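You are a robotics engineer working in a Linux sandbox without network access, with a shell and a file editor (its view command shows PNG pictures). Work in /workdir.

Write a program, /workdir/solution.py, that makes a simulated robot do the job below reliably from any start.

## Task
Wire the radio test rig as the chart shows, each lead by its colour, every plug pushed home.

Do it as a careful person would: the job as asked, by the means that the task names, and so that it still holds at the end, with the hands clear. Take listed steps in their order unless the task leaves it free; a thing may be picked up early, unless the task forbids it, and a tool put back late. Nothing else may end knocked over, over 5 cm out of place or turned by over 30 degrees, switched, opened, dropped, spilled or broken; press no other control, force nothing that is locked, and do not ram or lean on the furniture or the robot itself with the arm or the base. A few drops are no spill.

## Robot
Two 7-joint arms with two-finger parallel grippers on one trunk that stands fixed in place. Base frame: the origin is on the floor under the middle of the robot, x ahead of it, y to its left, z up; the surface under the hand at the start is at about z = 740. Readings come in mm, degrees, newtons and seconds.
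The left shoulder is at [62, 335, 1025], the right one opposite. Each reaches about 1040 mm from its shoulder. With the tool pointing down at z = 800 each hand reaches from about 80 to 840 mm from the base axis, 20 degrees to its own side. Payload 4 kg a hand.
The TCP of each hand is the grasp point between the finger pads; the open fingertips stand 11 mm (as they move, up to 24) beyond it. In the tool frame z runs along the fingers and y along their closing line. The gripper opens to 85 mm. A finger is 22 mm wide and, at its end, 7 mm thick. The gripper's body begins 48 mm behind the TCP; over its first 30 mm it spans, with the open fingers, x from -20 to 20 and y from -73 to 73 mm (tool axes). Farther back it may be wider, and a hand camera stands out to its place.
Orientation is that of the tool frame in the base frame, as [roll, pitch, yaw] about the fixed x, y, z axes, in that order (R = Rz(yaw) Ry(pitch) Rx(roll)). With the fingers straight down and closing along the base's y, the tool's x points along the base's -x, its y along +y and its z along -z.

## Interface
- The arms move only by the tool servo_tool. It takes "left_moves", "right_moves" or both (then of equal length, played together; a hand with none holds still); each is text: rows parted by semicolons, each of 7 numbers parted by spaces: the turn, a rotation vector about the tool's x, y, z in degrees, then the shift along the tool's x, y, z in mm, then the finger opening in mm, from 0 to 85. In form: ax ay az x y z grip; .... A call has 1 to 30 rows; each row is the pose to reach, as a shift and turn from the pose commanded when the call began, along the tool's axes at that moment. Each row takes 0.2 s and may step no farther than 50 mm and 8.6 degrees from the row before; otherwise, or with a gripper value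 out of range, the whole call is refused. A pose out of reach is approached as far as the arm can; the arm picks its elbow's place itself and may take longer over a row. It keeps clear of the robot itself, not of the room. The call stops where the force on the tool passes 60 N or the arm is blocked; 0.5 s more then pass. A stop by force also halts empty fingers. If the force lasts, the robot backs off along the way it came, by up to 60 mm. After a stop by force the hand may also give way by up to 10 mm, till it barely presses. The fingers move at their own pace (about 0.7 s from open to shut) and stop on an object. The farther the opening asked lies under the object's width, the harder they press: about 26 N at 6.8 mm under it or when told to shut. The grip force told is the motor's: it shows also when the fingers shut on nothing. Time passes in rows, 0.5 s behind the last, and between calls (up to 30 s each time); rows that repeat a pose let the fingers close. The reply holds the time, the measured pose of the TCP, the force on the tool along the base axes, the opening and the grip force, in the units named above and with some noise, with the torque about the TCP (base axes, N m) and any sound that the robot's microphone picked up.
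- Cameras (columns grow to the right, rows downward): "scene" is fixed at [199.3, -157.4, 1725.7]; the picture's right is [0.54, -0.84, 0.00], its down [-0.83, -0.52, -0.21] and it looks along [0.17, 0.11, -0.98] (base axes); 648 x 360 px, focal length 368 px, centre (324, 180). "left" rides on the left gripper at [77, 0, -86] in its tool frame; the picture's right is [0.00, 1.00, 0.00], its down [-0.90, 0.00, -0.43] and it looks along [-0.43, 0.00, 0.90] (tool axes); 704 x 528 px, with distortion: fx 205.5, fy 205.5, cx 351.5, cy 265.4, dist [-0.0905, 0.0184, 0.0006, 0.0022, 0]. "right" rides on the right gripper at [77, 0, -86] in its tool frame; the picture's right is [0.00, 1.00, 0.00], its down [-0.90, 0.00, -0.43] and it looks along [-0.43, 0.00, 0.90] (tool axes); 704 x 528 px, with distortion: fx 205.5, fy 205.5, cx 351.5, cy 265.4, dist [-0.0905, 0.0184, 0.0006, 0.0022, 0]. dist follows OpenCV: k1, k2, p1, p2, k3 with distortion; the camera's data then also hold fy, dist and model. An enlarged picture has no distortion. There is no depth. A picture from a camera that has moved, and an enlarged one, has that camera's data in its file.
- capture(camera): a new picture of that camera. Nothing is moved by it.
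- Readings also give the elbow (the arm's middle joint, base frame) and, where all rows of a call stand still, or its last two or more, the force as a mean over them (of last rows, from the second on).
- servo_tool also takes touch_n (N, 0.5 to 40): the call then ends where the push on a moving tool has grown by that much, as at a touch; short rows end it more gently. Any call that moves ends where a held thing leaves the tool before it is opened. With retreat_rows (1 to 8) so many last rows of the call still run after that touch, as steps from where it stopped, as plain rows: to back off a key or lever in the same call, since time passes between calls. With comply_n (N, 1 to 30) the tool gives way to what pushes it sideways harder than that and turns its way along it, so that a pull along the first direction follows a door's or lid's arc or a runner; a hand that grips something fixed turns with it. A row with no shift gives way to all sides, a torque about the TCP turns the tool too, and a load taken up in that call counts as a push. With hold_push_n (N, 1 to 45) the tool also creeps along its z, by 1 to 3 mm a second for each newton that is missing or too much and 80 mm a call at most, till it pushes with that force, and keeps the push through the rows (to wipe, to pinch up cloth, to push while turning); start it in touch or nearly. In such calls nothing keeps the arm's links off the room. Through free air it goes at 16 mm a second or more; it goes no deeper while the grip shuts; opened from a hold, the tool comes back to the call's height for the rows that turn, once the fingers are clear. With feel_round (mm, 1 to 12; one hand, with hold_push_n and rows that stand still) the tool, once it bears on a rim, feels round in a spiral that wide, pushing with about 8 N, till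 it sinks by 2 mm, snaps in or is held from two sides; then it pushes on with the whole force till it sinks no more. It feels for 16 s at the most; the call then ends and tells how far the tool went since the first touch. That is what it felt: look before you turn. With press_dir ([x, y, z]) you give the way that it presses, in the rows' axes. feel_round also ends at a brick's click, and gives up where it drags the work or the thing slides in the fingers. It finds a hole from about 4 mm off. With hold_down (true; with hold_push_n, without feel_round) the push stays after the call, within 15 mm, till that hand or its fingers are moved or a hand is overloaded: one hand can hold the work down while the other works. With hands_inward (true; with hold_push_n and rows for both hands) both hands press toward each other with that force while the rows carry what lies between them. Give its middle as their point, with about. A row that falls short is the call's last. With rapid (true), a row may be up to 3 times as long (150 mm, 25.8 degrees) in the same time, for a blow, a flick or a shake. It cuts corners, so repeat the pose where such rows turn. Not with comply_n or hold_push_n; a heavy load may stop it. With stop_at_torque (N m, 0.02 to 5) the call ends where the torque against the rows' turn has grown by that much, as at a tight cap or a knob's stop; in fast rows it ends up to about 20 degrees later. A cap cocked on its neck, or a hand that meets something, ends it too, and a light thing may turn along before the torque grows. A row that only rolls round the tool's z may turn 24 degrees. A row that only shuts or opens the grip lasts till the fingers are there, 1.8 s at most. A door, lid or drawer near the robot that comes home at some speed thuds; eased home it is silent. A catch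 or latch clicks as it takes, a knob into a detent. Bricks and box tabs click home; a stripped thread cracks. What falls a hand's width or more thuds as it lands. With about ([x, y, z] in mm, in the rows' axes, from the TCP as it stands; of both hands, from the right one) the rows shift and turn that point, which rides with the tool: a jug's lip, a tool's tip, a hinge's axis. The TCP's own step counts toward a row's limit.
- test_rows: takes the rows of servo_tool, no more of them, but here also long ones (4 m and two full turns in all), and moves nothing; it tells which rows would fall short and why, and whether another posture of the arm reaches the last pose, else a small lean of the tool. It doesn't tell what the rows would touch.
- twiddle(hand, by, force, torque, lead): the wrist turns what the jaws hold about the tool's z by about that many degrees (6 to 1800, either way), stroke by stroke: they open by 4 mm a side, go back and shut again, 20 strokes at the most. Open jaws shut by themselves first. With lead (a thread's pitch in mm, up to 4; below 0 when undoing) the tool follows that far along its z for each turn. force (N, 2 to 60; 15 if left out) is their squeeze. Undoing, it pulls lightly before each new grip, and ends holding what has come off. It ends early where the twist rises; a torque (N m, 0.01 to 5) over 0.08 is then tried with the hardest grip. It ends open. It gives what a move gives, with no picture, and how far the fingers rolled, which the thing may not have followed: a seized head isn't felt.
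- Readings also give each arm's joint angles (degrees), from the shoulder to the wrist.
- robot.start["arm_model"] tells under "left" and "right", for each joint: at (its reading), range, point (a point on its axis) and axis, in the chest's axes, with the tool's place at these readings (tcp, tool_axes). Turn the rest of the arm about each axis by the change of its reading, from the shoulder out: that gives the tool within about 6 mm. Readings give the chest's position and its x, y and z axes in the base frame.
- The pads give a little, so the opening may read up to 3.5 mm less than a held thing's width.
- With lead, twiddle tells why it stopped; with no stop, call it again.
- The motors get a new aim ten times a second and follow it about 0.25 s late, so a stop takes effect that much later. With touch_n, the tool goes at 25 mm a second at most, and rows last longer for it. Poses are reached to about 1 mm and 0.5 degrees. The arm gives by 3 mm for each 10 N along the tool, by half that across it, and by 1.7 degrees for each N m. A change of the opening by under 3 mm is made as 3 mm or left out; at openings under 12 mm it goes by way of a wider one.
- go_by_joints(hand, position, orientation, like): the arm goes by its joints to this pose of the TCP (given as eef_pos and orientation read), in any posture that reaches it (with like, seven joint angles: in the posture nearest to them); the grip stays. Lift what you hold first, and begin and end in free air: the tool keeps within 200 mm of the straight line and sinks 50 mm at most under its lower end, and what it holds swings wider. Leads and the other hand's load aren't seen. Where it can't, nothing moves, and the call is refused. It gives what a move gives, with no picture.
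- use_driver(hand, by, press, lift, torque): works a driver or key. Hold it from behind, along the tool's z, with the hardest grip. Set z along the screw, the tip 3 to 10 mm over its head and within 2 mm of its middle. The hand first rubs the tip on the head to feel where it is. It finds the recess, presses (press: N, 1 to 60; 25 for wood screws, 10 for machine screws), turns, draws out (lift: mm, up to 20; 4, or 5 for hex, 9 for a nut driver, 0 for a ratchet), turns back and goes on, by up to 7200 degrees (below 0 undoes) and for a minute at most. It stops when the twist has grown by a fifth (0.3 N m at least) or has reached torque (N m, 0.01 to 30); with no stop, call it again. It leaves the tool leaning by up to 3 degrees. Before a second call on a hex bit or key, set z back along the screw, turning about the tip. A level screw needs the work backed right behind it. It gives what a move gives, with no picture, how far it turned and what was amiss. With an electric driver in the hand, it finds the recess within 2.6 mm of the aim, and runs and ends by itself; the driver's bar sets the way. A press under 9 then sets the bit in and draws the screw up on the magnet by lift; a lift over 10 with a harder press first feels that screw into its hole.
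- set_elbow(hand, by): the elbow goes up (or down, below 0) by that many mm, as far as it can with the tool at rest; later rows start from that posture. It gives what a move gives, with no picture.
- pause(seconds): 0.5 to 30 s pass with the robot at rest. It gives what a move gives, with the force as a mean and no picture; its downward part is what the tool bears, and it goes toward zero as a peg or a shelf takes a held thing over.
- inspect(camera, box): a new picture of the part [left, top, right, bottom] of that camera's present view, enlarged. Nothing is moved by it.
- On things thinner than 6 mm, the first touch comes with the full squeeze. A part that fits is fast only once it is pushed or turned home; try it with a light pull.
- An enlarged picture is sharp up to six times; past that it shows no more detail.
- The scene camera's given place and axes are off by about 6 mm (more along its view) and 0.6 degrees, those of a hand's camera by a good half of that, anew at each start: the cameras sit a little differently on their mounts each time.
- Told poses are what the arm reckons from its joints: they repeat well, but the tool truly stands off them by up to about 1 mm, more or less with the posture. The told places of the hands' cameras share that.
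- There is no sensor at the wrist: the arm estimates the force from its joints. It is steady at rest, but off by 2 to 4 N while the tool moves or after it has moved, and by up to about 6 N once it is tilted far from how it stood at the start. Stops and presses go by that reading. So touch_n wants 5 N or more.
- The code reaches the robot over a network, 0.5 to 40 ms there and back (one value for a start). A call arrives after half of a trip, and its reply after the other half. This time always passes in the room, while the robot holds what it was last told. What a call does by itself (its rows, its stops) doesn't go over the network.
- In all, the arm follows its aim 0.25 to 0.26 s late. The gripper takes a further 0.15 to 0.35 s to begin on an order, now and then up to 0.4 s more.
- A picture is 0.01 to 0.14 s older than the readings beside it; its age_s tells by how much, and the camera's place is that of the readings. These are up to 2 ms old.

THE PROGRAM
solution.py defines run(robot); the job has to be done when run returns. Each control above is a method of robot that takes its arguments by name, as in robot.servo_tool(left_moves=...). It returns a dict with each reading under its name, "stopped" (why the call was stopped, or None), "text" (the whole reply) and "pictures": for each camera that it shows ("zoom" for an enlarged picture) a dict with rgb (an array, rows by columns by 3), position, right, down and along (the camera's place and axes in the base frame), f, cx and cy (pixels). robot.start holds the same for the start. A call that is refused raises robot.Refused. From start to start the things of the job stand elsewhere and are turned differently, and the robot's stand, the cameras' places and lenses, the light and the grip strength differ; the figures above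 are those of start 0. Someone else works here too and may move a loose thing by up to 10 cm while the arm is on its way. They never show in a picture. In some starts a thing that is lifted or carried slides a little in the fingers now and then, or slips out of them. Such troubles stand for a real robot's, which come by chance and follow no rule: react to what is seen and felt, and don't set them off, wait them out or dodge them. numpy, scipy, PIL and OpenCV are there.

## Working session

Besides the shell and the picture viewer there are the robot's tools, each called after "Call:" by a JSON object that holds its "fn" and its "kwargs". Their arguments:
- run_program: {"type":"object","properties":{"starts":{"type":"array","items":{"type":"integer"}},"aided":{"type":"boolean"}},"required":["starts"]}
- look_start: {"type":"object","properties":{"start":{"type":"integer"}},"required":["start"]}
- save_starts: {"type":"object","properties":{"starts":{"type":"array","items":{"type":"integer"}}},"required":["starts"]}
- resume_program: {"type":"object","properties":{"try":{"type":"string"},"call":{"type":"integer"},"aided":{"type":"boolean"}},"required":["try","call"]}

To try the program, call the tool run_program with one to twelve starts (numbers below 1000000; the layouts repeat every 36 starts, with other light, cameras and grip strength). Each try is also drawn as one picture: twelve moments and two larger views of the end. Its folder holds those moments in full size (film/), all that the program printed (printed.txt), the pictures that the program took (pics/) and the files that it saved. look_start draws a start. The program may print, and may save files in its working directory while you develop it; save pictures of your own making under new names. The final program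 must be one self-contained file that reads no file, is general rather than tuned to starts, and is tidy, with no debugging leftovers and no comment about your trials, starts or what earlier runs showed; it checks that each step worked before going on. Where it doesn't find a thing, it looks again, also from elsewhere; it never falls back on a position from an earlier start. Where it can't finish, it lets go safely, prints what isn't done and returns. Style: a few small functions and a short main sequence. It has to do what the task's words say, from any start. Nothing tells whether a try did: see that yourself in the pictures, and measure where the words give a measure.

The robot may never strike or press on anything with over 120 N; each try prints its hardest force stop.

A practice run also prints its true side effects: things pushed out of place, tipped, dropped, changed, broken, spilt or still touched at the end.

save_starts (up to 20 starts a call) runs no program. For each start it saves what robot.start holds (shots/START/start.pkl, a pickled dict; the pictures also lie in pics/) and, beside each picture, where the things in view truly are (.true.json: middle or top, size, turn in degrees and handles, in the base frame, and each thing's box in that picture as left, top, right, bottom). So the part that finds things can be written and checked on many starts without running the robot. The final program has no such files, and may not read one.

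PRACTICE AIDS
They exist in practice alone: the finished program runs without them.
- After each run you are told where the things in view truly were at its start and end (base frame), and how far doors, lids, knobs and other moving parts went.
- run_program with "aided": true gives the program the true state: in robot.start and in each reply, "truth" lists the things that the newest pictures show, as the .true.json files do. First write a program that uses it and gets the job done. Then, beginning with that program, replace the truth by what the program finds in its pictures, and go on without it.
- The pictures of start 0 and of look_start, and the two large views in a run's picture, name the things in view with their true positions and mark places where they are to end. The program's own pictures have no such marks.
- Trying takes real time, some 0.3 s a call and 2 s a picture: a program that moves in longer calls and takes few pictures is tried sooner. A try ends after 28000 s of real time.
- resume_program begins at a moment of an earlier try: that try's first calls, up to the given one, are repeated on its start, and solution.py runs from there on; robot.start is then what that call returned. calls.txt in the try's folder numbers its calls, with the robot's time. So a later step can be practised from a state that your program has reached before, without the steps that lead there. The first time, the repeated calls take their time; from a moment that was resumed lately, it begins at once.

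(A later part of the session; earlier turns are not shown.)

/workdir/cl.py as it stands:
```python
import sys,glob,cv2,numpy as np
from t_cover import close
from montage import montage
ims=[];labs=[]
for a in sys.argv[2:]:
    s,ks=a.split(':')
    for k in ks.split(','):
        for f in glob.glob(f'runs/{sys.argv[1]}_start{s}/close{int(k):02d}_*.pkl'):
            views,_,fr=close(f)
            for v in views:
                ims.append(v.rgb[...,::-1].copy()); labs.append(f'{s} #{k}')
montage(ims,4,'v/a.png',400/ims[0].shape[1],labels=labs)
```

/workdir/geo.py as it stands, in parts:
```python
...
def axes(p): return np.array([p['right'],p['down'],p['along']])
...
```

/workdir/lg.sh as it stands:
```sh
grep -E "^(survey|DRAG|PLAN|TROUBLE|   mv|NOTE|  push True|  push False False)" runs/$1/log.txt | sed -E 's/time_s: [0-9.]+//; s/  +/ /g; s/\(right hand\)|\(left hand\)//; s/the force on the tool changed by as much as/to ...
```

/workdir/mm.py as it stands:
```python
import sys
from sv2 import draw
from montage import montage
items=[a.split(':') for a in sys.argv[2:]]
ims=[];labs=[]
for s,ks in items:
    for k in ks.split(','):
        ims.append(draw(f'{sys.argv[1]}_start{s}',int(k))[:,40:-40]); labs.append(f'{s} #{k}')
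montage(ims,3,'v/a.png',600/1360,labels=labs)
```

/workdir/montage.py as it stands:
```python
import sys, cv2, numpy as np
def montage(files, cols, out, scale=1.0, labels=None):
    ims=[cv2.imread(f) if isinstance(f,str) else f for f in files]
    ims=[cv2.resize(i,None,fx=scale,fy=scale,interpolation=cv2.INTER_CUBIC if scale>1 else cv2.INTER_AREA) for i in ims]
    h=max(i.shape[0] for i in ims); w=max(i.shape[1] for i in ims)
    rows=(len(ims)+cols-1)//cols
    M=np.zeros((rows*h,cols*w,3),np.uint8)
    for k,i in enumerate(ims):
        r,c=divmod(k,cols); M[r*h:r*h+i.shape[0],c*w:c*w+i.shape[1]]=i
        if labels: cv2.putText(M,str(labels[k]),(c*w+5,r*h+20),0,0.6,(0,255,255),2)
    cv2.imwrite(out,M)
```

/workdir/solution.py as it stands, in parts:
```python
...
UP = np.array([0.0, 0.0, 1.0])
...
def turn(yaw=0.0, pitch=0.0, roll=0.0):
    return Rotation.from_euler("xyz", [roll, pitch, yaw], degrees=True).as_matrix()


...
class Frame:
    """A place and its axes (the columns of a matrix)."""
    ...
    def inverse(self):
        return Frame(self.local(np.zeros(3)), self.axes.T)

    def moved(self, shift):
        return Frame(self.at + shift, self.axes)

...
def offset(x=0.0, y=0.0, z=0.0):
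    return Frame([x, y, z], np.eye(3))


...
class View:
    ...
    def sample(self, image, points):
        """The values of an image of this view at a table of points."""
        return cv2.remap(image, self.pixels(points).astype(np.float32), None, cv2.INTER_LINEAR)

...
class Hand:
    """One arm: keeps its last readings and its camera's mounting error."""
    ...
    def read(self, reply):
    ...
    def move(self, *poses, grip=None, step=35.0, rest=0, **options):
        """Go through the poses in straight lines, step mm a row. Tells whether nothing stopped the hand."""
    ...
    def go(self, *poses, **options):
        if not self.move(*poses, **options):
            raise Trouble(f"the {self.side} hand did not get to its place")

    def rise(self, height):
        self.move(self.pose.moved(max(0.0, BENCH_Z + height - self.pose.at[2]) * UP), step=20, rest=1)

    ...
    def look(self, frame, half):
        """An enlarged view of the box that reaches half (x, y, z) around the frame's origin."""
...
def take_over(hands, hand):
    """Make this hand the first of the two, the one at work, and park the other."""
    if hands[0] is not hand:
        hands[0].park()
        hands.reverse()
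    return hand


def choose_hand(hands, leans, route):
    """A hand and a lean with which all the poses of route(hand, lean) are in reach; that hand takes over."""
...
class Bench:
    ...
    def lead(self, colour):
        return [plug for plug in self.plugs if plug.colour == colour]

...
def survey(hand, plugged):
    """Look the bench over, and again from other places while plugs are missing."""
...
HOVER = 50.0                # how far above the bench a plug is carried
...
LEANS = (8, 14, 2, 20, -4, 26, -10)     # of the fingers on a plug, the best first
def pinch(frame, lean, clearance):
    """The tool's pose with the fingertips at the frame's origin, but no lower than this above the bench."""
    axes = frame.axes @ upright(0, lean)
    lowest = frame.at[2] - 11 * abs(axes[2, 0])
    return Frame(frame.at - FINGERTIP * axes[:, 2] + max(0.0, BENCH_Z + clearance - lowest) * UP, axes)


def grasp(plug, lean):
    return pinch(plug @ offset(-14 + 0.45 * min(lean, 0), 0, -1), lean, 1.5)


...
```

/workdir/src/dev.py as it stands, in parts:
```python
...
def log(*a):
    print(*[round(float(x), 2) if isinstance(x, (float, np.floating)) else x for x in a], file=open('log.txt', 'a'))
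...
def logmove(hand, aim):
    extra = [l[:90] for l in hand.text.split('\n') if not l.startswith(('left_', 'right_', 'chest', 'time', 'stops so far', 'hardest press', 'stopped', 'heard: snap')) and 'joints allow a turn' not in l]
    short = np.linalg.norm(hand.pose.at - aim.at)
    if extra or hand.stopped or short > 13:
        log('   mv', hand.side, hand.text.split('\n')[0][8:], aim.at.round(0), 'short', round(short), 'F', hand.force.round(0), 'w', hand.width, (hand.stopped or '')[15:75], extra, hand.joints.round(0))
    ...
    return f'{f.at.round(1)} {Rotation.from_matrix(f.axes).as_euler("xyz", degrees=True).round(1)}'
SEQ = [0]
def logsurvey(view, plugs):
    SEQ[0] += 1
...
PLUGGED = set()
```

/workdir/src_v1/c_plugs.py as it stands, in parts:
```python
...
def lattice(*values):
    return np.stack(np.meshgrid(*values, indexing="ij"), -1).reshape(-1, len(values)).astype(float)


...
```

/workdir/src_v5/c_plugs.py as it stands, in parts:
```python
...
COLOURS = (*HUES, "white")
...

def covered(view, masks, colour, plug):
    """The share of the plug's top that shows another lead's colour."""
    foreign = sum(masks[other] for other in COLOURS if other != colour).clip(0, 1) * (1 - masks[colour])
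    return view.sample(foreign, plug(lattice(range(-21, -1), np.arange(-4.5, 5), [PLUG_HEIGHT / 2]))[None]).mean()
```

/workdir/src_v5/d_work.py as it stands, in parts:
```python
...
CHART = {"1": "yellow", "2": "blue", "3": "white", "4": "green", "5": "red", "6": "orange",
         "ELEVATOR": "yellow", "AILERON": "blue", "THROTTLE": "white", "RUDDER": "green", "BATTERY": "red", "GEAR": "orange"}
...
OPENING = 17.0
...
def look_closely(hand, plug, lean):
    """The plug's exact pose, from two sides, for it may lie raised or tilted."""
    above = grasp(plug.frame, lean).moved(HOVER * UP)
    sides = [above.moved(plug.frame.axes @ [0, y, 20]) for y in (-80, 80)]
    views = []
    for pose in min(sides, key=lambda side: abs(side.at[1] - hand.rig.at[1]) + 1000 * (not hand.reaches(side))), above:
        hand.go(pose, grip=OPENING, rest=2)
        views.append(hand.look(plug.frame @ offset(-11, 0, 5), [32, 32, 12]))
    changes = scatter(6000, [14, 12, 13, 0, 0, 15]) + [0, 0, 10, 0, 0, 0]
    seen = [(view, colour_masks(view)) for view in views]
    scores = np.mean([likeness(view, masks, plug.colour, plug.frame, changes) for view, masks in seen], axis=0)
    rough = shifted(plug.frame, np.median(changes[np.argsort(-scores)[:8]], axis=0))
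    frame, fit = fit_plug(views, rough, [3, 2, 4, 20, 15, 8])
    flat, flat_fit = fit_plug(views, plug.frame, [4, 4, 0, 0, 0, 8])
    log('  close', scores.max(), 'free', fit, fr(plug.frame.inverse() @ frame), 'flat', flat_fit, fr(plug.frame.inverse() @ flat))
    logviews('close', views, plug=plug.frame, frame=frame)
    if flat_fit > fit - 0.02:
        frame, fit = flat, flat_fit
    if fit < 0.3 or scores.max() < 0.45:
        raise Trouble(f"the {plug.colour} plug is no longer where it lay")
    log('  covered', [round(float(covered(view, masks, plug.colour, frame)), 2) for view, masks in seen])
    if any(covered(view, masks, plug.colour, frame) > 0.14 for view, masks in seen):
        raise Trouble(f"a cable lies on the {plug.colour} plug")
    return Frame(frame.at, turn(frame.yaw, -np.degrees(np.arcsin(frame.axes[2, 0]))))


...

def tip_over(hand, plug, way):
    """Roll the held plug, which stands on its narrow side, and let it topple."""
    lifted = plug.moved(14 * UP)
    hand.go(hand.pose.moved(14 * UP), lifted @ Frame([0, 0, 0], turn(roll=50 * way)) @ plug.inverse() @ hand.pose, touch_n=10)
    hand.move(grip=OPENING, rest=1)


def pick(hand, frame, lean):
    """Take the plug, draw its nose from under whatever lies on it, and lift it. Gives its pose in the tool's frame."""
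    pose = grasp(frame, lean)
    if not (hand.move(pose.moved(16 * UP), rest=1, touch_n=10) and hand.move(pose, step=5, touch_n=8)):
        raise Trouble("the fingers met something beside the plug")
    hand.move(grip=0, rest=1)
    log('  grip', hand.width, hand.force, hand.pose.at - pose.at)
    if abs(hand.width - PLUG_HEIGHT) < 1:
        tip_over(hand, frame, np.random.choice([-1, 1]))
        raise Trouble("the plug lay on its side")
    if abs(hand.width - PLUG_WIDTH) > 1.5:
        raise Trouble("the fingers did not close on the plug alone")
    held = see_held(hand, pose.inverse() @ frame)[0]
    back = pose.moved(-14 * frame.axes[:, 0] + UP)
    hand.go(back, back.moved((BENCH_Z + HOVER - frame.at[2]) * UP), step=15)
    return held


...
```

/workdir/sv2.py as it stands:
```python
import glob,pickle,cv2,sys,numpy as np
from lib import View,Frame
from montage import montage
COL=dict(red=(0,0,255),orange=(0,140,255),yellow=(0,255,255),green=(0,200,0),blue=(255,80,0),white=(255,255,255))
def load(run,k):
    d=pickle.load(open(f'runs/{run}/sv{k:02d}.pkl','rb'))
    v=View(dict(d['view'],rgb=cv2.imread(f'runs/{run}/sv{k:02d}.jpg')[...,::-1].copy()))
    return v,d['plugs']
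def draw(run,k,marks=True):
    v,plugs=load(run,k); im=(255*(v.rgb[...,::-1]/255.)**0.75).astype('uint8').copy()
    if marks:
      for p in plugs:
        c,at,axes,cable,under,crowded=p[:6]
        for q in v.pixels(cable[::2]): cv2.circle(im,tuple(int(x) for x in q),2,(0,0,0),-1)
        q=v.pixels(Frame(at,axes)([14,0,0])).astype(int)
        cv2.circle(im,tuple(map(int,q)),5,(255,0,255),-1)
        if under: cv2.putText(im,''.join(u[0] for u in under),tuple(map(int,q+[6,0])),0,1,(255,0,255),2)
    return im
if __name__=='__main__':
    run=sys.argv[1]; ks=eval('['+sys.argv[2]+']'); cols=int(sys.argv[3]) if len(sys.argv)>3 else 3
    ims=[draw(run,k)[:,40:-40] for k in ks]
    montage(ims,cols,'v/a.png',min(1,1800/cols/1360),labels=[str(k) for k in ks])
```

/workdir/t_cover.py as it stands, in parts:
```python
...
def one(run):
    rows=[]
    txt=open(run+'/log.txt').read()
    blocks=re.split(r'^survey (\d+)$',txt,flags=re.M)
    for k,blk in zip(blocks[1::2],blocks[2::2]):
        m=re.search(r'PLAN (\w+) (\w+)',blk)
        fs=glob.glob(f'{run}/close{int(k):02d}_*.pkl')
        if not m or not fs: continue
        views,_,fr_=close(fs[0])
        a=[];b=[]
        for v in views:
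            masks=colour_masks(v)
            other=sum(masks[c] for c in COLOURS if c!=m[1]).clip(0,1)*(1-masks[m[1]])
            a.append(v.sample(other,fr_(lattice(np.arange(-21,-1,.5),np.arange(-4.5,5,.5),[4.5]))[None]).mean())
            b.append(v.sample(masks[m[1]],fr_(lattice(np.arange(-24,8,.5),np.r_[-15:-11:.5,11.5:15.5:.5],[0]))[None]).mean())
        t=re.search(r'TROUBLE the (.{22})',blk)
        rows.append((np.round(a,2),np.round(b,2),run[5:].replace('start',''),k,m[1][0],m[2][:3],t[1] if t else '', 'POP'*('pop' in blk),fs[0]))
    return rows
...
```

View /workdir/runs/020_start21624/film.png

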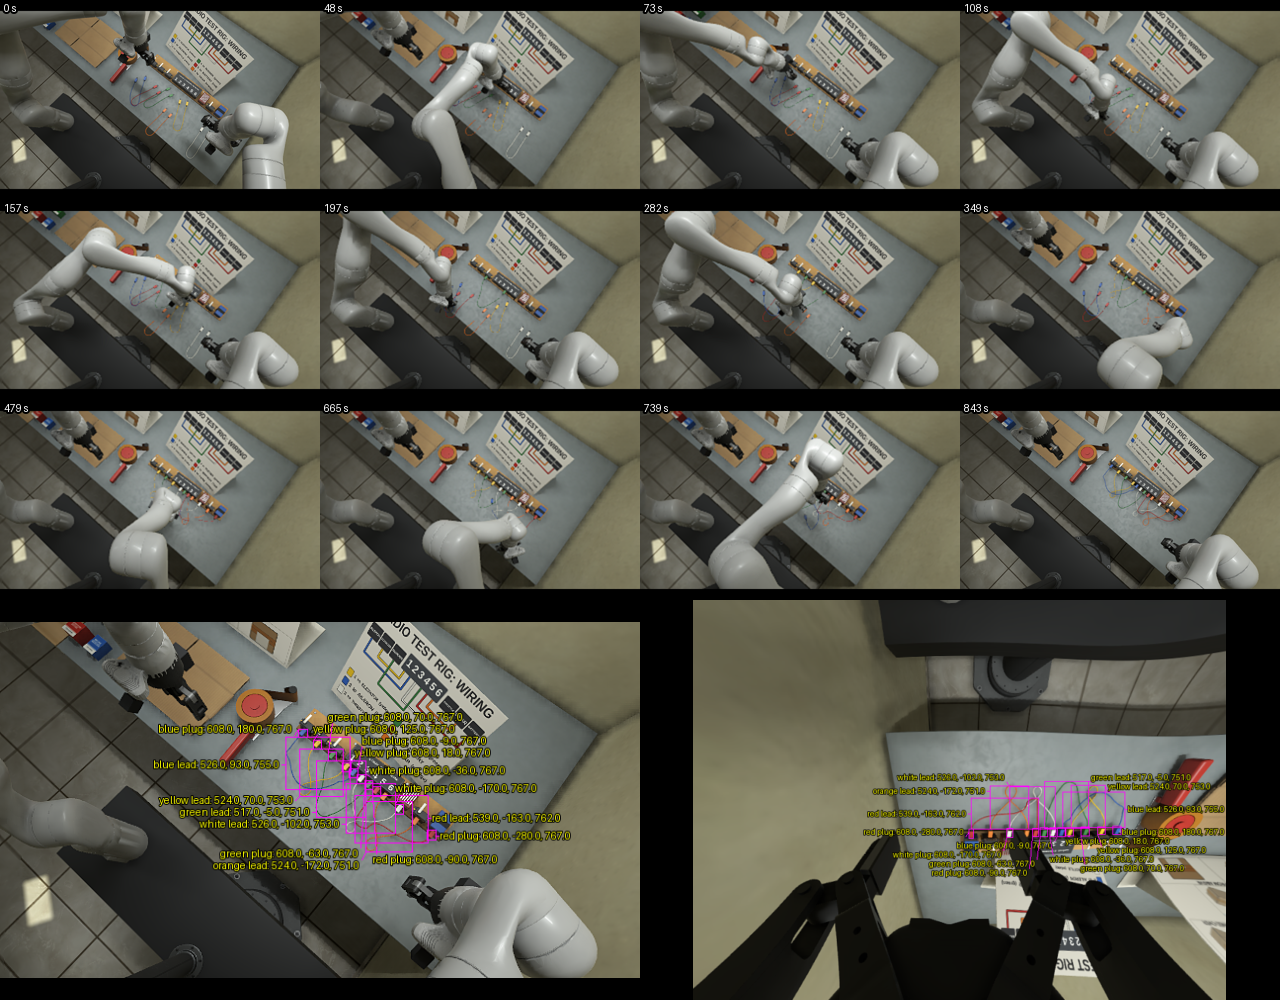

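```bash
cd /workdir && python3 - <<'E'
p='src/d_work.py'; s=open(p).read()
def rep(a,b):
    global s
    assert s.count(a)==1,(a,s.count(a))
    s=s.replace(a,b)
rep('''    log('  covered', [round(float(covered(view, masks, plug.colour, frame)), 2) for view, masks in seen])
    if any(covered(view, masks, plug.colour, frame) > 0.14 for view, masks in seen):
''','''    if any(covered(view, masks, plug.colour, frame) for view, masks in seen):
''')
a=s.index('def tip_over'); b=s.index('def pick(')
s=s[:a]+'''def tip_over(hand, plug):
    """Topple a plug that stands on its narrow side between the fingers, by brushing up against its top."""
    start, side = hand.pose.moved(4 * UP), np.random.choice([-1, 1]) * plug.axes[:, 1]
    hand.move(grip=OPENING)
    hand.move(start, start.moved(4 * side), start.moved(17 * side + 9 * UP), step=2, rest=1)


'''+s[b:]
rep("tip_over(hand, frame, np.random.choice([-1, 1]))","tip_over(hand, frame)")
rep('''    back = pose.moved(-14 * frame.axes[:, 0] + UP)
    hand.go(back, back.moved(''','''    back = pose.moved(-14 * frame.axes[:, 0] + 3 * UP)
    hand.go(pose.moved(3 * UP), back, back.moved(''')
open(p,'w').write(s)
p='src/c_plugs.py'; s=open(p).read()
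s=s[:s.index('def covered')]+'''def covered(view, masks, colour, plug):
    """Whether another lead lies on the plug's body or nose."""
    foreign = sum(masks[other] for other in COLOURS if other != colour).clip(0, 1) * (1 - masks[colour])
    body, nose = lattice(range(-21, -1), np.arange(-4.5, 5), [4.5]), lattice(range(3, 9), range(-3, 4), [1.5])
    return (view.sample(foreign, plug(body)[None]).mean() > 0.14
            or view.sample(foreign * (1 - masks["black"]), plug(nose)[None]).mean() > 0.3)
'''
open(p,'w').write(s)
p='src/dev.py'; s=open(p).read()
s=s.replace('''    if extra or hand.stopped or short > 13:''','''    if hand.rig and hand.side == 'right' and hand.elbow[1] < ELBOW[0] - 5:
        ELBOW[0] = hand.elbow[1]; log('  elbow', hand.elbow[1], 'rig', round(hand.rig.at[1]), aim.at.round(0), round((aim @ Frame([0, 0, 0], np.diag([-1., 1, -1]))).yaw), hand.joints.round(0))
    if extra or hand.stopped or short > 13:''').replace('SEQ = [0]','SEQ = [0]\nELBOW = [-300]')
open(p,'w').write(s)
E
cat > resume.py <<'E'
# builds solution.py for resume_program: python3 resume.py ROUNDS
import sys,pickle,os
os.system('sh build.sh')
m=pickle.load(open('shots/0/start.pkl','rb'))['arm_model']
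import json,numpy as np
open('solution.py','a').write('''
MODEL = %s
ROUNDS = %s
class Proxy:
    def __init__(self, robot):
        self._r = robot
        self.start = dict(robot.pause(seconds=0.5), arm_model=MODEL)
        self.start["pictures"] = {s: robot.capture(camera=s)["pictures"][s] for s in ("left", "right")}
    def __getattr__(self, n):
        return getattr(self._r, n)
_run = run
def run(robot):
    Hand.flip_wrist = Hand.park
    PLUGGED.update(CHART)
    _run(Proxy(robot))
''' % (json.dumps(m,default=lambda a:np.asarray(a).tolist()),sys.argv[1]))
E
python3 resume.py 8; grep -E "^(PLAN|DRAG)" runs/020_start21774/log.txt | sed -n 20,23p | cut -c1-100; grep -E " (9[6-7][0-9]\.[0-9]) s " runs/020_start21774/calls.txt | cut -c1-60 | head -30
```

```text
PLAN orange 6 left 8 time_s: 923.9
DRAG orange right 0 -10 [-173.  -73.] [-133. -103.] [-183. -190.] time_s: 952.2
PLAN orange 6 right 2 time_s: 968.8
DRAG orange right 0 -10 [-129.  -84.] [-129. -134.] [-176. -194.] time_s: 989.0
566 960.2 s servo_tool
567 961.5 s servo_tool
568 964.0 s servo_tool
569 965.3 s servo_tool
570 966.9 s servo_tool
571 968.8 s servo_tool
572 968.8 s inspect
573 968.8 s inspect
574 968.8 s inspect
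575 968.9 s inspect
576 970.5 s test_rows
577 972.7 s servo_tool
578 972.7 s inspect
579 974.2 s servo_tool
580 974.2 s inspect
581 977.9 s servo_tool
582 979.2 s servo_tool
```

```bash
cd /workdir && cat >> resume.py <<'E'
import re
cal={s:([float(v) for v in e.split()],[float(v) for v in a.split()],float(y)) for s,e,a,y in re.findall(r'calibrated (\w+) \[(.*?)\] \[(.*?)\] (\S+)',open(f'runs/{sys.argv[2]}/log.txt').read())}
open('solution.py','a').write('''
CAL = %r
def find_rig(hands): return None
def calibrate(hand, rig):
    e, at, yaw = CAL[hand.side]
    hand.error = np.array(e)
    return Frame(at, turn(yaw))
''' % cal)
E
python3 resume.py 7 020_start21774; tail -8 solution.py | cut -c1-200
```

```text
    _run(Proxy(robot))

CAL = {'right': ([0.85, 2.66, 1.99, 0.29, -0.07, 0.26], [465.53, -50.22, 766.54], 0.06), 'left': ([3.21, -1.26, -6.57, -0.34, -0.1, -0.28], [463.86, -50.92, 767.73], 0.01)}
def find_rig(hands): return None
def calibrate(hand, rig):
    e, at, yaw = CAL[hand.side]
    hand.error = np.array(e)
    return Frame(at, turn(yaw))
```

Call:
{"fn": "resume_program", "kwargs": {"try": "020_start21774", "call": 575}}

```text
start 21774: the program crashed; ended at 969 s after 0 calls; force stops 0; side effects: none; picture: runs/021_start21774/film.png
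truly, at the start (base frame, mm): yellow lead middle [337.0, -130.0, 742.0]; yellow plug middle [424.0, -81.0, 744.0], turned -73.0 degrees; yellow plug middle [437.0, -121.0, 744.0], turned -73.0 degrees; blue lead middle [280.0, 147.0, 742.0]; blue plug middle [378.0, 171.0, 744.0], turned -88.0 degrees; blue plug middle [379.0, 129.0, 744.0], turned -88.0 degrees; white lead middle [252.0, -221.0, 742.0]; white plug middle [351.0, -235.0, 744.0], turned -110.0 degrees; white plug middle [337.0, -274.0, 744.0], turned -110.0 degrees; green lead middle [317.0, -45.0, 742.0]; green plug middle [404.0, 6.0, 744.0], turned -71.0 degrees; green plug middle [417.0, -34.0, 744.0], turned -71.0 degrees; red lead middle [253.0, 25.0, 742.0]; red plug middle [351.0, 42.0, 744.0], turned -92.0 degrees; red plug middle [350.0, 0.0, 744.0], turned -92.0 degrees; orange lead middle [240.0, -77.0, 743.0]
truly, at the end (base frame, mm): yellow lead middle [248.0, 31.0, 744.0]; yellow plug middle [299.0, 14.0, 747.0], turned -177.0 degrees; yellow plug middle [295.0, -65.0, 746.0], turned -160.0 degrees; blue lead middle [373.0, 86.0, 753.0]; blue plug middle [458.0, 180.0, 767.0], turned -90.0 degrees; blue plug middle [458.0, -9.0, 767.0], turned -90.0 degrees; white lead middle [374.0, -104.0, 755.0]; white plug middle [458.0, -170.0, 767.0], turned -90.0 degrees; white plug middle [458.0, -36.0, 767.0], turned -90.0 degrees; green lead middle [366.0, 3.0, 751.0]; green plug middle [458.0, 70.0, 767.0], turned -90.0 degrees; green plug middle [458.0, -63.0, 767.0], turned -90.0 degrees; red lead middle [388.0, -185.0, 757.0]; red plug middle [458.0, -280.0, 767.0], turned -90.0 degrees; red plug middle [458.0, -90.0, 767.0], turned -90.0 degrees; orange lead middle [324.0, -222.0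, 754.0]
frozen runpy>", line 88, in _run_code
          ~~~~~~~~~~~~~~^^^^^^^^^^^^^^^
  File "<frozen runpy>", line 294, in run_path
  File "<frozen runpy>", line 98, in _run_module_code
  File "<frozen runpy>", line 88, in _run_code
  File "solution.py", line 1008, in <module>
    MODEL = {"left": {"at": [16.51, 25.16, -25.24, 80.25, 10.67, 76.93, 137.87], "range": [[-175.0, 175.0], [-126.0, 126.0], [-175.0, 175.0], [2.0, 145.0], [-175.0, 175.0], [-117.0, 117.0], [-175.0, 175.0]], "point": [[60.0, 330.0, -128.4], [61.5, 335.2, 0.0], [149.1, 315.8, 190.4], [230.9, 285.6, 382.0], [377.6, 144.7, 336.1], [454.1, 75.5, 312.2], [453.9, 75.2, 144.7]], "axis": [[0.0, 0.0, -1.0], [0.2842, 0.9588, 0.0], [0.4076, -0.1208, 0.9051], [0.627, 0.7576, -0.1813], [0.7233, -0.6526, -0.2258], [0.6698, 0.7426, -0.0009], [-0.0003, -0.0009, -1.0]], "slides": [false, false, false, false, false, false, false], "tcp": [453.9, 75.1, 2.7], "tool_axes": [[-1.0, -0.0015, 0.0003], [-0.0015, 1.0, -0.0009], [-0.0003, -0.0009, -1.0]]}, "right": {"at": [-43.29, 20.03, -65.03, 84.12, 18.06, 87.22, 158.71], "range": [[-175.0, 175.0], [-126.0, 126.0], [-175.0, 175.0], [2.0, 145.0], [-175.0, 175.0], [-117.0, 117.0], [-175.0, 175.0]], "point": [[60.0, -330.0, -128.4], [56.3, -333.9, 0.0], [104.4, -388.0, 197.7], [154.7, -431.7, 397.3], [346.7, -350.6, 389.3], [445.2, -312.1, 384.3], [445.3, -311.8, 216.8]], "axis": [[0.0, 0.0, 1.0], [0.6857, 0.7278, 0.0], [-0.2493, 0.2349, -0.9395], [-0.3304, 0.8913, 0.3105], [-0.9311, -0.3617, 0.0476], [-0.3621, 0.9321, 0.0009], [-0.0004, -0.0012, 1.0]], "slides": [false, false, false, false, false, false, false], "tcp": [445.3, -311.6, 74.8], "tool_axes": [[-1.0, 0.0011, -0.0004], [0.0011, 1.0, 0.0012], [0.0004, 0.0012, -1.0]]}}
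                                                                                                                                                                                                                                                                                                                                                                                                                                                                                                                                                                                           ^^^^^
NameError: name 'false' is not defined. Did you mean: 'False'?
```

```bash
cd /workdir; sed -i 's/json.dumps(m,default=lambda a:np.asarray(a).tolist())/repr(json.loads(json.dumps(m,default=lambda a:np.asarray(a).tolist())))/' resume.py && python3 resume.py 7 020_start21774 && python3 -c "import solution"
```

```text
(no output)
```

Call:
{"fn": "resume_program", "kwargs": {"try": "020_start21774", "call": 575}}

```text
start 21774: the program ran to its end; ended at 1122 s after 119 calls; force stops 0; side effects: none; picture: runs/022_start21774/film.png
truly, at the start (base frame, mm): yellow lead middle [337.0, -130.0, 742.0]; yellow plug middle [424.0, -81.0, 744.0], turned -73.0 degrees; yellow plug middle [437.0, -121.0, 744.0], turned -73.0 degrees; blue lead middle [280.0, 147.0, 742.0]; blue plug middle [378.0, 171.0, 744.0], turned -88.0 degrees; blue plug middle [379.0, 129.0, 744.0], turned -88.0 degrees; white lead middle [252.0, -221.0, 742.0]; white plug middle [351.0, -235.0, 744.0], turned -110.0 degrees; white plug middle [337.0, -274.0, 744.0], turned -110.0 degrees; green lead middle [317.0, -45.0, 742.0]; green plug middle [404.0, 6.0, 744.0], turned -71.0 degrees; green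 plug middle [417.0, -34.0, 744.0], turned -71.0 degrees; red lead middle [253.0, 25.0, 742.0]; red plug middle [351.0, 42.0, 744.0], turned -92.0 degrees; red plug middle [350.0, 0.0, 744.0], turned -92.0 degrees; orange lead middle [240.0, -77.0, 743.0]
truly, at the end (base frame, mm): yellow lead middle [248.0, 31.0, 744.0]; yellow plug middle [299.0, 14.0, 747.0], turned -177.0 degrees; yellow plug middle [295.0, -65.0, 746.0], turned -160.0 degrees; blue lead middle [373.0, 86.0, 753.0]; blue plug middle [458.0, 180.0, 767.0], turned -90.0 degrees; blue plug middle [458.0, -9.0, 767.0], turned -90.0 degrees; white lead middle [375.0, -103.0, 755.0]; white plug middle [458.0, -170.0, 767.0], turned -90.0 degrees; white plug middle [458.0, -36.0, 767.0], turned -90.0 degrees; green lead middle [366.0, 3.0, 751.0]; green plug middle [458.0, 70.0, 767.0], turned -90.0 degrees; green plug middle [458.0, -63.0, 767.0], turned -90.0 degrees; red lead middle [388.0, -185.0, 757.0]; red plug middle [458.0, -280.0, 767.0], turned -90.0 degrees; red plug middle [458.0, -90.0, 767.0], turned -90.0 degrees; orange lead middle [319.0, -232.0, 754.0]
Not plugged in: 1, 6, ELEVATOR
```

```bash
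cd /workdir; sh lg.sh 022_start21774; grep -E "grip|elbow|close" runs/022_start21774/log.txt | cut -c1-150; python3 cl.py 022 21774:1,2,3,4,5,6,7; cp v/a.png v/b.png; python3 mm.py 022 21774:1,2,3,4,5,7
```

```text
#1 o>6 r2 !!lay on its side #2 DRAG o0 [-129 -88] [-119 -138] [-161 -169] #3 o>6 r2 TROUBLE a cable lies on the orange plug #4 DRAG o0 [-110 -119] [-150 -139] [-193 -245] #5 o>6 r-4 !!lay on its side #6 o>6 r-4 !!lay on its side #7 DRAG o0 [-138 -106] [-138 -156] [-180 -193] 
  close 1.0 free 0.31 [2.4 1.1 2.7] [10.1 -5.1  2.7] flat 0.28 [2.7 0.5 0. ] [0.  0.  1.6]
  grip 9.1 [-2.4  1.  -0.6] [ 0.47  0.51 -0.14]
  close 1.0 free 0.38 [ 0.1 -2.2  3.3] [-5.  -3.3 -7.6] flat 0.28 [2.4 0.3 0. ] [ 0.   0.  -2.3]
  close 1.0 free 0.33 [ 4.3 -2.  -4.3] [-0.2  3.4 -2.6] flat 0.28 [ 1.2 -2.7  0. ] [ 0.   0.  -6.7]
  grip 8.8 [-2.2  0.2  2.6] [-0.18  0.48  0.19]
  close 1.0 free 0.35 [2.1 1.3 2.7] [-6.7 -3.2  2.3] flat 0.3 [2.6 0.  0. ] [ 0.   0.  -0.4]
  grip 8.8 [-2.   0.7  1.1] [-0.23  0.07  0.36]
```

View /workdir/v/a.png

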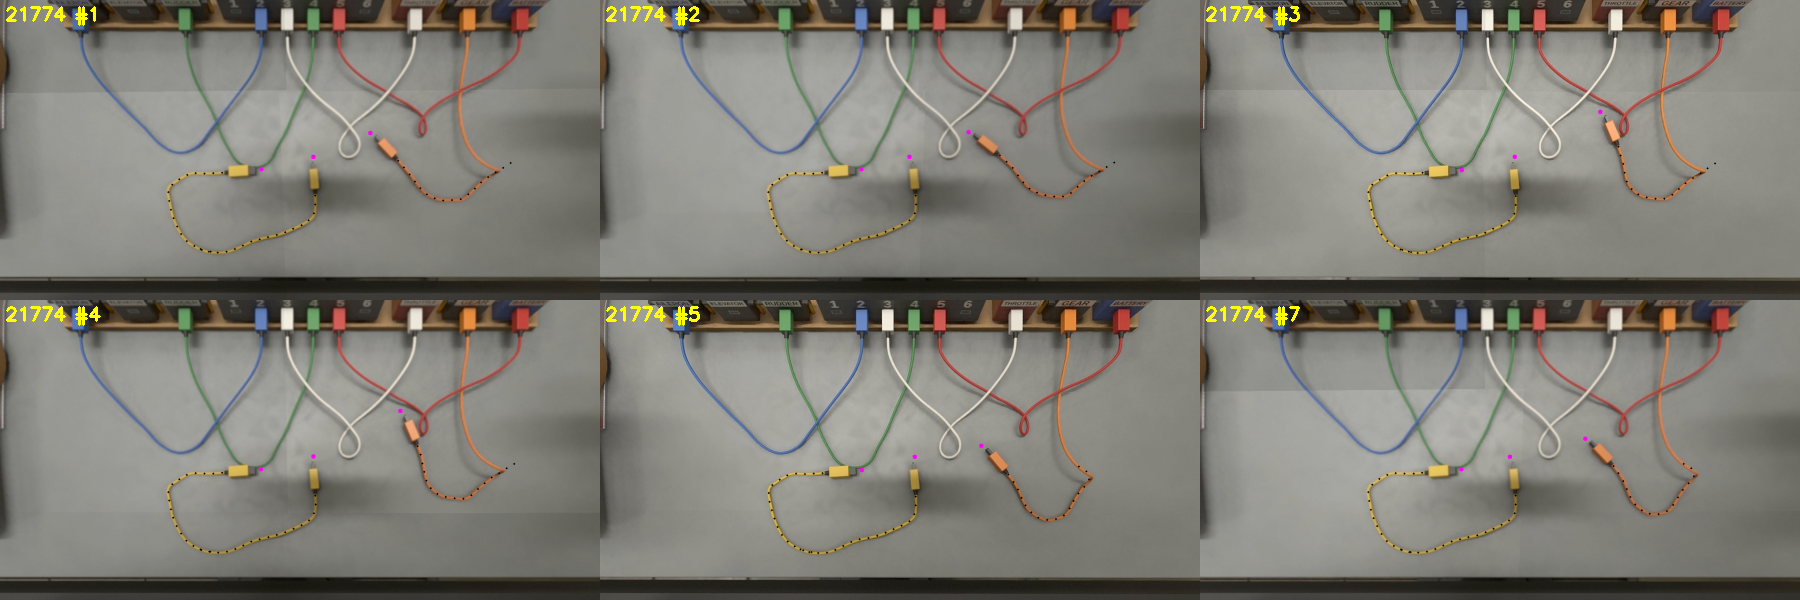

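```bash
cd /workdir && python3 resume.py 7 020_start21774 && cat >> solution.py <<'E'

def wire_up(hands):
    hand = take_over(hands, hands[1]) if hands[0].side == "left" else hands[0]
    n = 0
    for colour, travel in (("orange", 7), ("orange", 7), ("orange", -10), ("yellow", 7), ("yellow", -10)):
        bench = survey(hand, PLUGGED)
        plug = min(bench.lead(colour), key=lambda p: p.frame.at[1])
        cable = plug.cable
        spot = Frame(cable[3] - 5 * UP, turn(np.degrees(np.arctan2(*(cable[1] - cable[5])[1::-1]))))
        def shot(tag):
            v = hand.look(plug.frame @ offset(-25, 0, 0), [40, 40, 10]); cv2.imwrite(f"tw{n}_{tag}.jpg", v.rgb[..., ::-1])
        above = grasp(plug.frame, 0).moved(HOVER * UP)
        hand.go(above, grip=30, rest=2); shot("a")
        press = pinch(spot, 0, 7)
        hand.go(press.moved(25 * UP), press, grip=0, rest=1)
        hand.move(rest=3, hold_push_n=5); log('  down', hand.pose.at - press.at, hand.force); shot("b")
        hand.move(hand.pose.moved(travel * spot.axes[:, 1]), step=1.5, hold_push_n=5); log('  rolled', spot.axes.T @ (hand.pose.at - press.at), hand.force); shot("c")
        hand.rise(60); hand.go(above, grip=30, rest=2); shot("d")
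        n += 1
    return []
E
```

```text
(no output)
```

Call:
{"fn": "resume_program", "kwargs": {"try": "020_start21774", "call": 575}}

```text
start 21774: the program ran to its end; ended at 1043 s after 84 calls; force stops 0; side effects: none; picture: runs/023_start21774/film.png
truly, at the start (base frame, mm): yellow lead middle [337.0, -130.0, 742.0]; yellow plug middle [424.0, -81.0, 744.0], turned -73.0 degrees; yellow plug middle [437.0, -121.0, 744.0], turned -73.0 degrees; blue lead middle [280.0, 147.0, 742.0]; blue plug middle [378.0, 171.0, 744.0], turned -88.0 degrees; blue plug middle [379.0, 129.0, 744.0], turned -88.0 degrees; white lead middle [252.0, -221.0, 742.0]; white plug middle [351.0, -235.0, 744.0], turned -110.0 degrees; white plug middle [337.0, -274.0, 744.0], turned -110.0 degrees; green lead middle [317.0, -45.0, 742.0]; green plug middle [404.0, 6.0, 744.0], turned -71.0 degrees; green plug middle [417.0, -34.0, 744.0], turned -71.0 degrees; red lead middle [253.0, 25.0, 742.0]; red plug middle [351.0, 42.0, 744.0], turned -92.0 degrees; red plug middle [350.0, 0.0, 744.0], turned -92.0 degrees; orange lead middle [240.0, -77.0, 743.0]
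truly, at the end (base frame, mm): yellow lead middle [249.0, 28.0, 745.0]; yellow plug middle [299.0, 14.0, 747.0], turned -177.0 degrees; yellow plug middle [298.0, -68.0, 746.0], turned -96.0 degrees; blue lead middle [373.0, 86.0, 753.0]; blue plug middle [458.0, 180.0, 767.0], turned -90.0 degrees; blue plug middle [458.0, -9.0, 767.0], turned -90.0 degrees; white lead middle [374.0, -104.0, 755.0]; white plug middle [458.0, -170.0, 767.0], turned -90.0 degrees; white plug middle [458.0, -36.0, 767.0], turned -90.0 degrees; green lead middle [366.0, 3.0, 751.0]; green plug middle [458.0, 70.0, 767.0], turned -90.0 degrees; green plug middle [458.0, -63.0, 767.0], turned -90.0 degrees; red lead middle [388.0, -185.0, 757.0]; red plug middle [458.0, -280.0, 767.0], turned -90.0 degrees; red plug middle [458.0, -90.0, 767.0], turned -90.0 degrees; orange lead middle [327.0, -221.0, 754.0]
All twelve plugs are home.
```

```bash
cd /workdir && grep -E "down|rolled|mv" runs/023_start21774/log.txt | cut -c1-200; python3 - <<'E'
from montage import montage
import glob
fs=sorted(glob.glob('runs/023_start21774/tw*.jpg'))
montage(fs,4,'v/a.png',0.45,labels=[f[-9:-4] for f in fs])
E
```

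```text
  down [ 0.01 -0.42 -4.4 ] [-3.5  2.   0.8]
  rolled [ 0.34  6.07 -5.  ] [-0.3 -0.8  2.2]
  down [ 0.3  -0.09 -5.2 ] [-2.3  1.3  4.7]
  rolled [ 0.43  5.3  -5.1 ] [-0.3 -1.3  4.3]
  down [ 0.08 -0.2  -4.3 ] [-1.9  1.4  1.5]
  rolled [ 0.25 -9.18 -5.2 ] [-6.4  4.2  5.8]
  down [-0.07  0.7  -3.  ] [-3.   1.5  2.2]
  rolled [-0.15  6.99 -5.  ] [-4.  -1.9  3.2]
  down [-0.1   0.43 -3.5 ] [-2.4  2.3  1.6]
  rolled [ 0.12 -8.82 -4.9 ] [-2.4  3.5  2.8]
```

View /workdir/v/a.png

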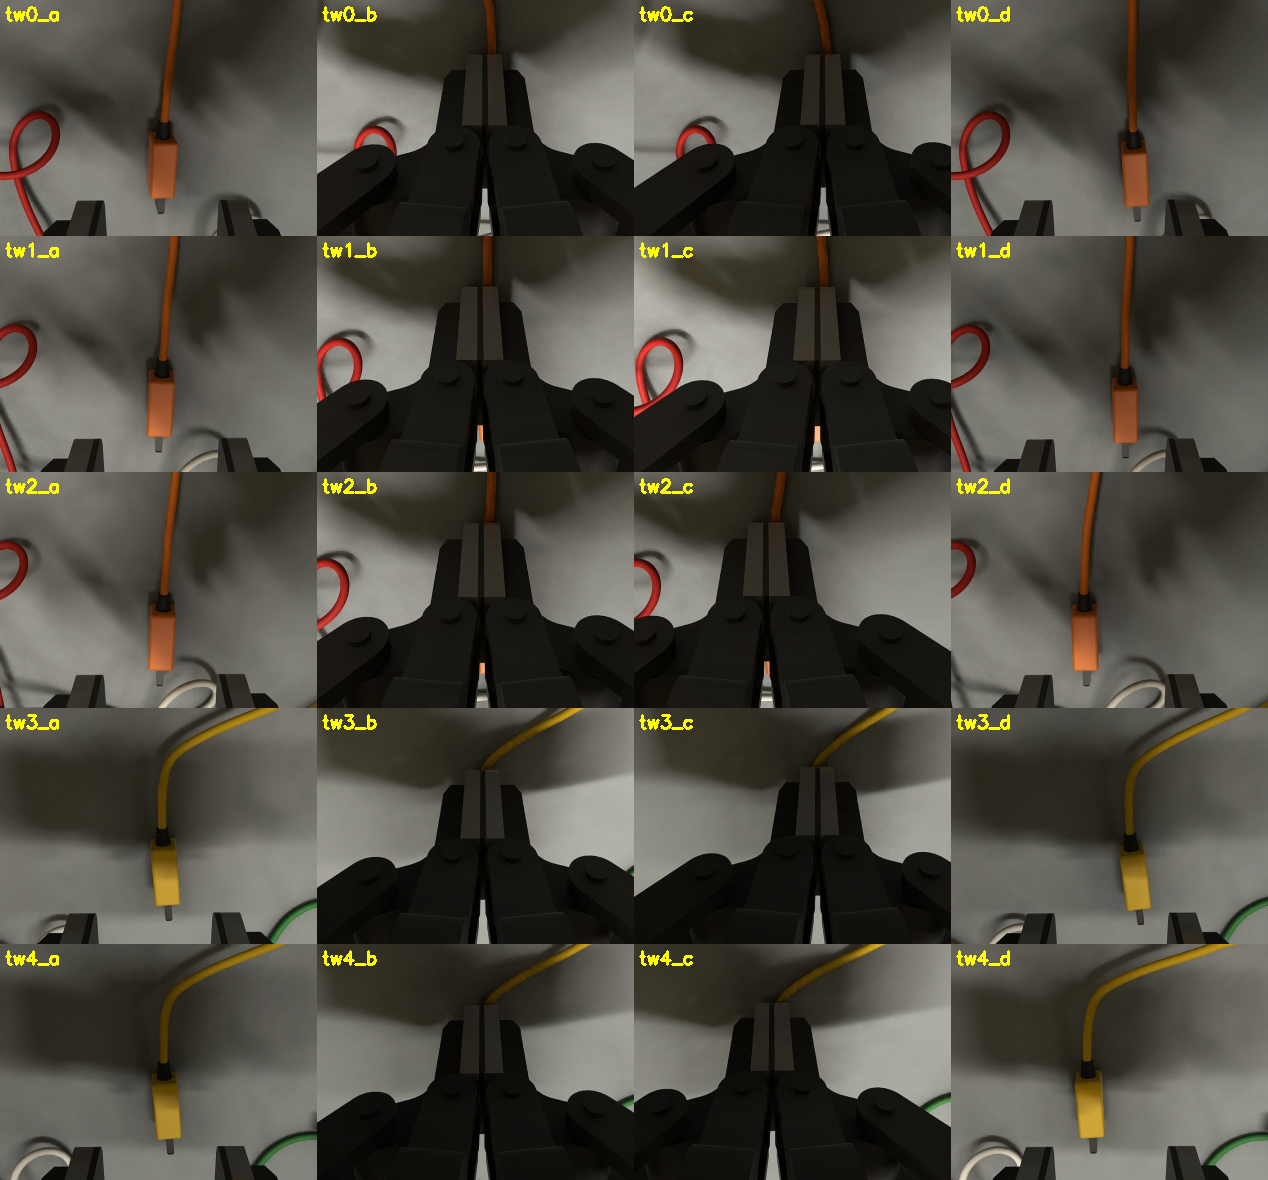

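```bash
cd /workdir && python3 - <<'E'
s=open('solution.py').read()
s=s.replace("press = pinch(spot, 0, 7)","press = pinch(spot @ Frame([0, 0, 0], turn(-90 * np.sign(spot.yaw))), 0, 7)")
s=s.replace('(("orange", 7), ("orange", 7), ("orange", -10), ("yellow", 7), ("yellow", -10))','(("orange", 7), ("orange", -12), ("yellow", 7), ("yellow", -12))')
open('solution.py','w').write(s)
E
```

```text
(no output)
```

Call:
{"fn": "resume_program", "kwargs": {"try": "020_start21774", "call": 575}}

```text
start 21774: the program ran to its end; ended at 1045 s after 69 calls; force stops 0; side effects: none; picture: runs/024_start21774/film.png
truly, at the start (base frame, mm): yellow lead middle [337.0, -130.0, 742.0]; yellow plug middle [424.0, -81.0, 744.0], turned -73.0 degrees; yellow plug middle [437.0, -121.0, 744.0], turned -73.0 degrees; blue lead middle [280.0, 147.0, 742.0]; blue plug middle [378.0, 171.0, 744.0], turned -88.0 degrees; blue plug middle [379.0, 129.0, 744.0], turned -88.0 degrees; white lead middle [252.0, -221.0, 742.0]; white plug middle [351.0, -235.0, 744.0], turned -110.0 degrees; white plug middle [337.0, -274.0, 744.0], turned -110.0 degrees; green lead middle [317.0, -45.0, 742.0]; green plug middle [404.0, 6.0, 744.0], turned -71.0 degrees; green plug middle [417.0, -34.0, 744.0], turned -71.0 degrees; red lead middle [253.0, 25.0, 742.0]; red plug middle [351.0, 42.0, 744.0], turned -92.0 degrees; red plug middle [350.0, 0.0, 744.0], turned -92.0 degrees; orange lead middle [240.0, -77.0, 743.0]
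truly, at the end (base frame, mm): yellow lead middle [249.0, 28.0, 745.0]; yellow plug middle [299.0, 14.0, 747.0], turned -177.0 degrees; yellow plug middle [296.0, -68.0, 746.0], turned -103.0 degrees; blue lead middle [373.0, 86.0, 753.0]; blue plug middle [458.0, 180.0, 767.0], turned -90.0 degrees; blue plug middle [458.0, -9.0, 767.0], turned -90.0 degrees; white lead middle [374.0, -104.0, 755.0]; white plug middle [458.0, -170.0, 767.0], turned -90.0 degrees; white plug middle [458.0, -36.0, 767.0], turned -90.0 degrees; green lead middle [366.0, 3.0, 751.0]; green plug middle [458.0, 70.0, 767.0], turned -90.0 degrees; green plug middle [458.0, -63.0, 767.0], turned -90.0 degrees; red lead middle [388.0, -185.0, 757.0]; red plug middle [458.0, -280.0, 767.0], turned -90.0 degrees; red plug middle [458.0, -90.0, 767.0], turned -90.0 degrees; orange lead middle [327.0, -226.0, 754.0]
All twelve plugs are home.
```

```bash
cd /workdir && grep -E "down|rolled|mv" runs/024_start21774/log.txt | cut -c1-200; python3 - <<'E'
from montage import montage
import glob
fs=sorted(glob.glob('runs/024_start21774/tw*.jpg'))
montage(fs,4,'v/a.png',0.45,labels=[f[-9:-4] for f in fs])
E
```

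```text
  down [ 0.01 -0.04 -2.8 ] [-1.9  1.6  1.4]
  rolled [-0.15  5.93 -5.1 ] [-1.2 -2.1  5.2]
  down [ 0.55 -0.41 -4.9 ] [-2.1  1.4  2.3]
  rolled [ -0.3  -11.29  -5.3 ] [-4.9  3.6  4. ]
  down [ 0.15  0.13 -4.7 ] [-2.   1.1  1.2]
  rolled [-0.01  6.16 -5.5 ] [-4.  -3.6  6.2]
  down [-0.61  0.31 -3.3 ] [-1.8  1.1  1. ]
  rolled [-0.24 -9.94 -5.4 ] [-2.2  4.3  4.7]
```

View /workdir/v/a.png

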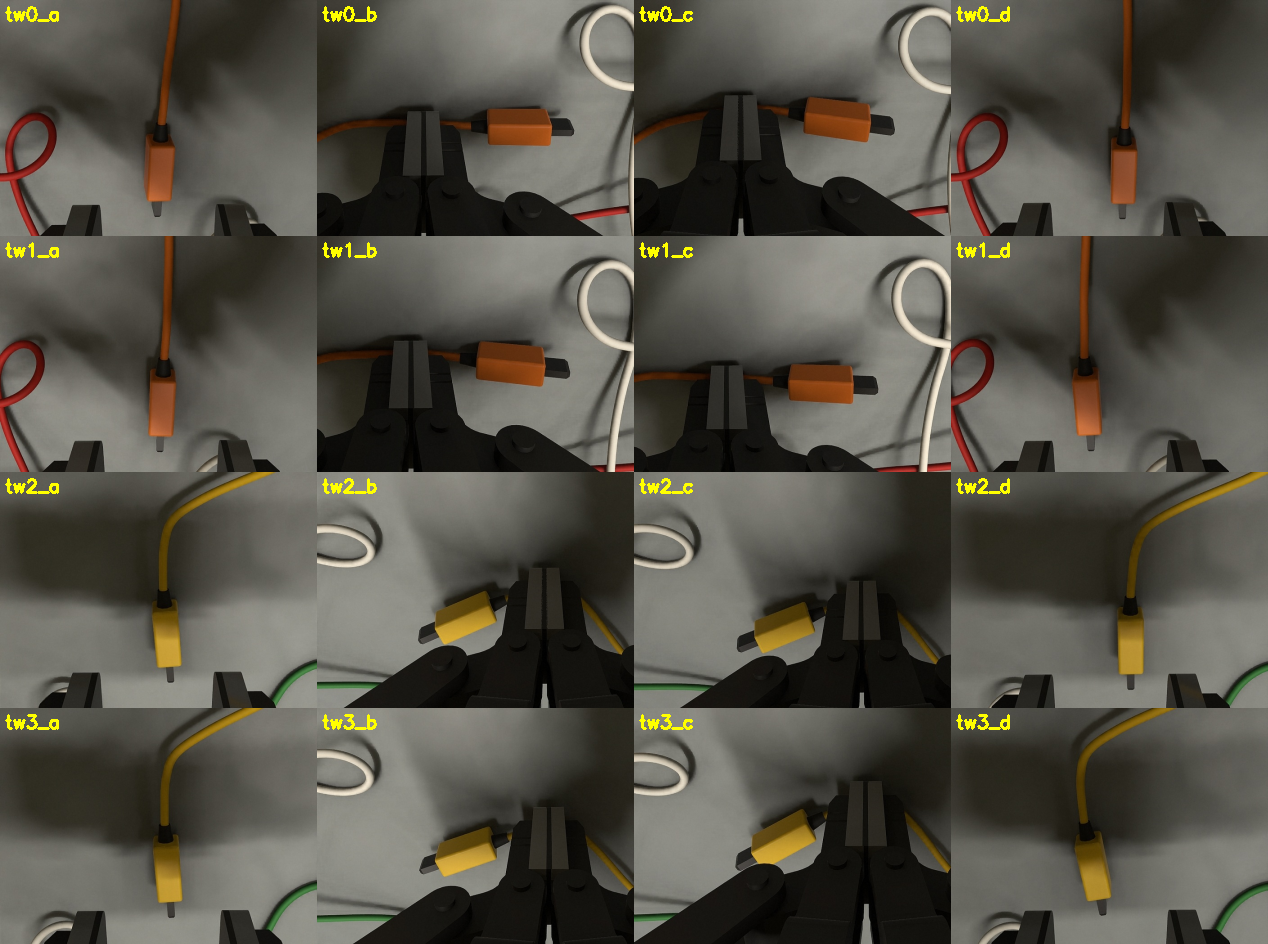

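```bash
cd /workdir && grep -E "^(survey|PLAN|DRAG|TROUBLE)" runs/020_start21774/log.txt | sed -n '/survey 53/,$p' | cut -c1-42 | grep -v survey | tr '\n' ';' | sed 's/TROUBLE the/!!/g; s/time_s[^;]*//g' | cut -c1-1500; python3 resume.py 7 020_start21774 && cat >> solution.py <<'E'

def wire_up(hands):
    n = 0
    for colour, roll in (("yellow", 50), ("yellow", -50), ("orange", 50), ("orange", -50), ("orange", 65), ("orange", -65)):
        bench = survey(hands[0], PLUGGED)
        plug = min(bench.lead(colour), key=lambda p: p.frame.at[1])
        def route(hand, lean):
            take = grasp(plug.frame, lean); lifted = plug.frame.moved(25 * UP)
            return [take.moved(HOVER * UP), take, take.moved(25 * UP), lifted @ Frame([0, 0, 0], turn(roll=roll)) @ plug.frame.inverse() @ take]
        try:
            hand, lean = choose_hand(hands, LEANS, route)
        except Trouble:
            log('  rolled no reach', colour, roll); continue
        above, take, up, rolled = route(hand, lean)
        def shot(tag):
            v = hand.look(plug.frame @ offset(-25, 0, 0), [50, 50, 10]); cv2.imwrite(f"tw{n}_{tag}.jpg", v.rgb[..., ::-1])
        hand.go(above, grip=OPENING, rest=2); shot("a")
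        hand.move(take, step=5, touch_n=8); hand.move(grip=0, rest=1); w = hand.width
        ok = hand.move(up, rolled, rest=1); shot("b")
        log('  rolled', colour, roll, hand.side, lean, w, ok, hand.elbow, hand.joints.round())
        hand.move(grip=OPENING, rest=1); shot("c")
        hand.move(rolled.moved(30 * UP), above, rest=2); shot("d")
        n += 1
    return ["test"]
E
```

```text
DRAG orange right 0 -10 [-121. -104.] [-15;PLAN orange 6 right -4 ;!! right hand did not get to its ;DRAG orange right 0 -20 [-155. -122.] [-14;PLAN orange 6 right -4 ;!! right hand did not get to its ;PLAN yellow 1 left 8 ;PLAN yellow ELEVATOR left 8 ;!! plug lay on its side;DRAG yellow right 0 0 [-163.  -16.] [-173.;PLAN yellow ELEVATOR right 8 ;!! right hand did not get to its ;DRAG yellow left 0 0 [-188.   -8.] [-188. ;DRAG orange right 0 -10 [-150. -120.] [-14;DRAG orange right 0 -10 [-150. -119.] [-14;PLAN orange 6 right -4 ;!! plug lay on its side;PLAN orange 6 right -4 ;!! plug lay on its side;DRAG orange right 0 -10 [-127. -141.] [-16;DRAG orange right 0 -10 [-146. -126.] [-17;PLAN orange 6 right -4 ;!! plug lay on its side;PLAN orange 6 right -4 ;!! plug lay on its side;DRAG orange right 0 -10 [-143. -117.] [-16;PLAN orange 6 right -4 ;!! right hand did not get to its ;PLAN orange 6 right -4 ;!! right hand did not get to its ;DRAG orange right 0 -20 [-157. -139.] [-17;
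```

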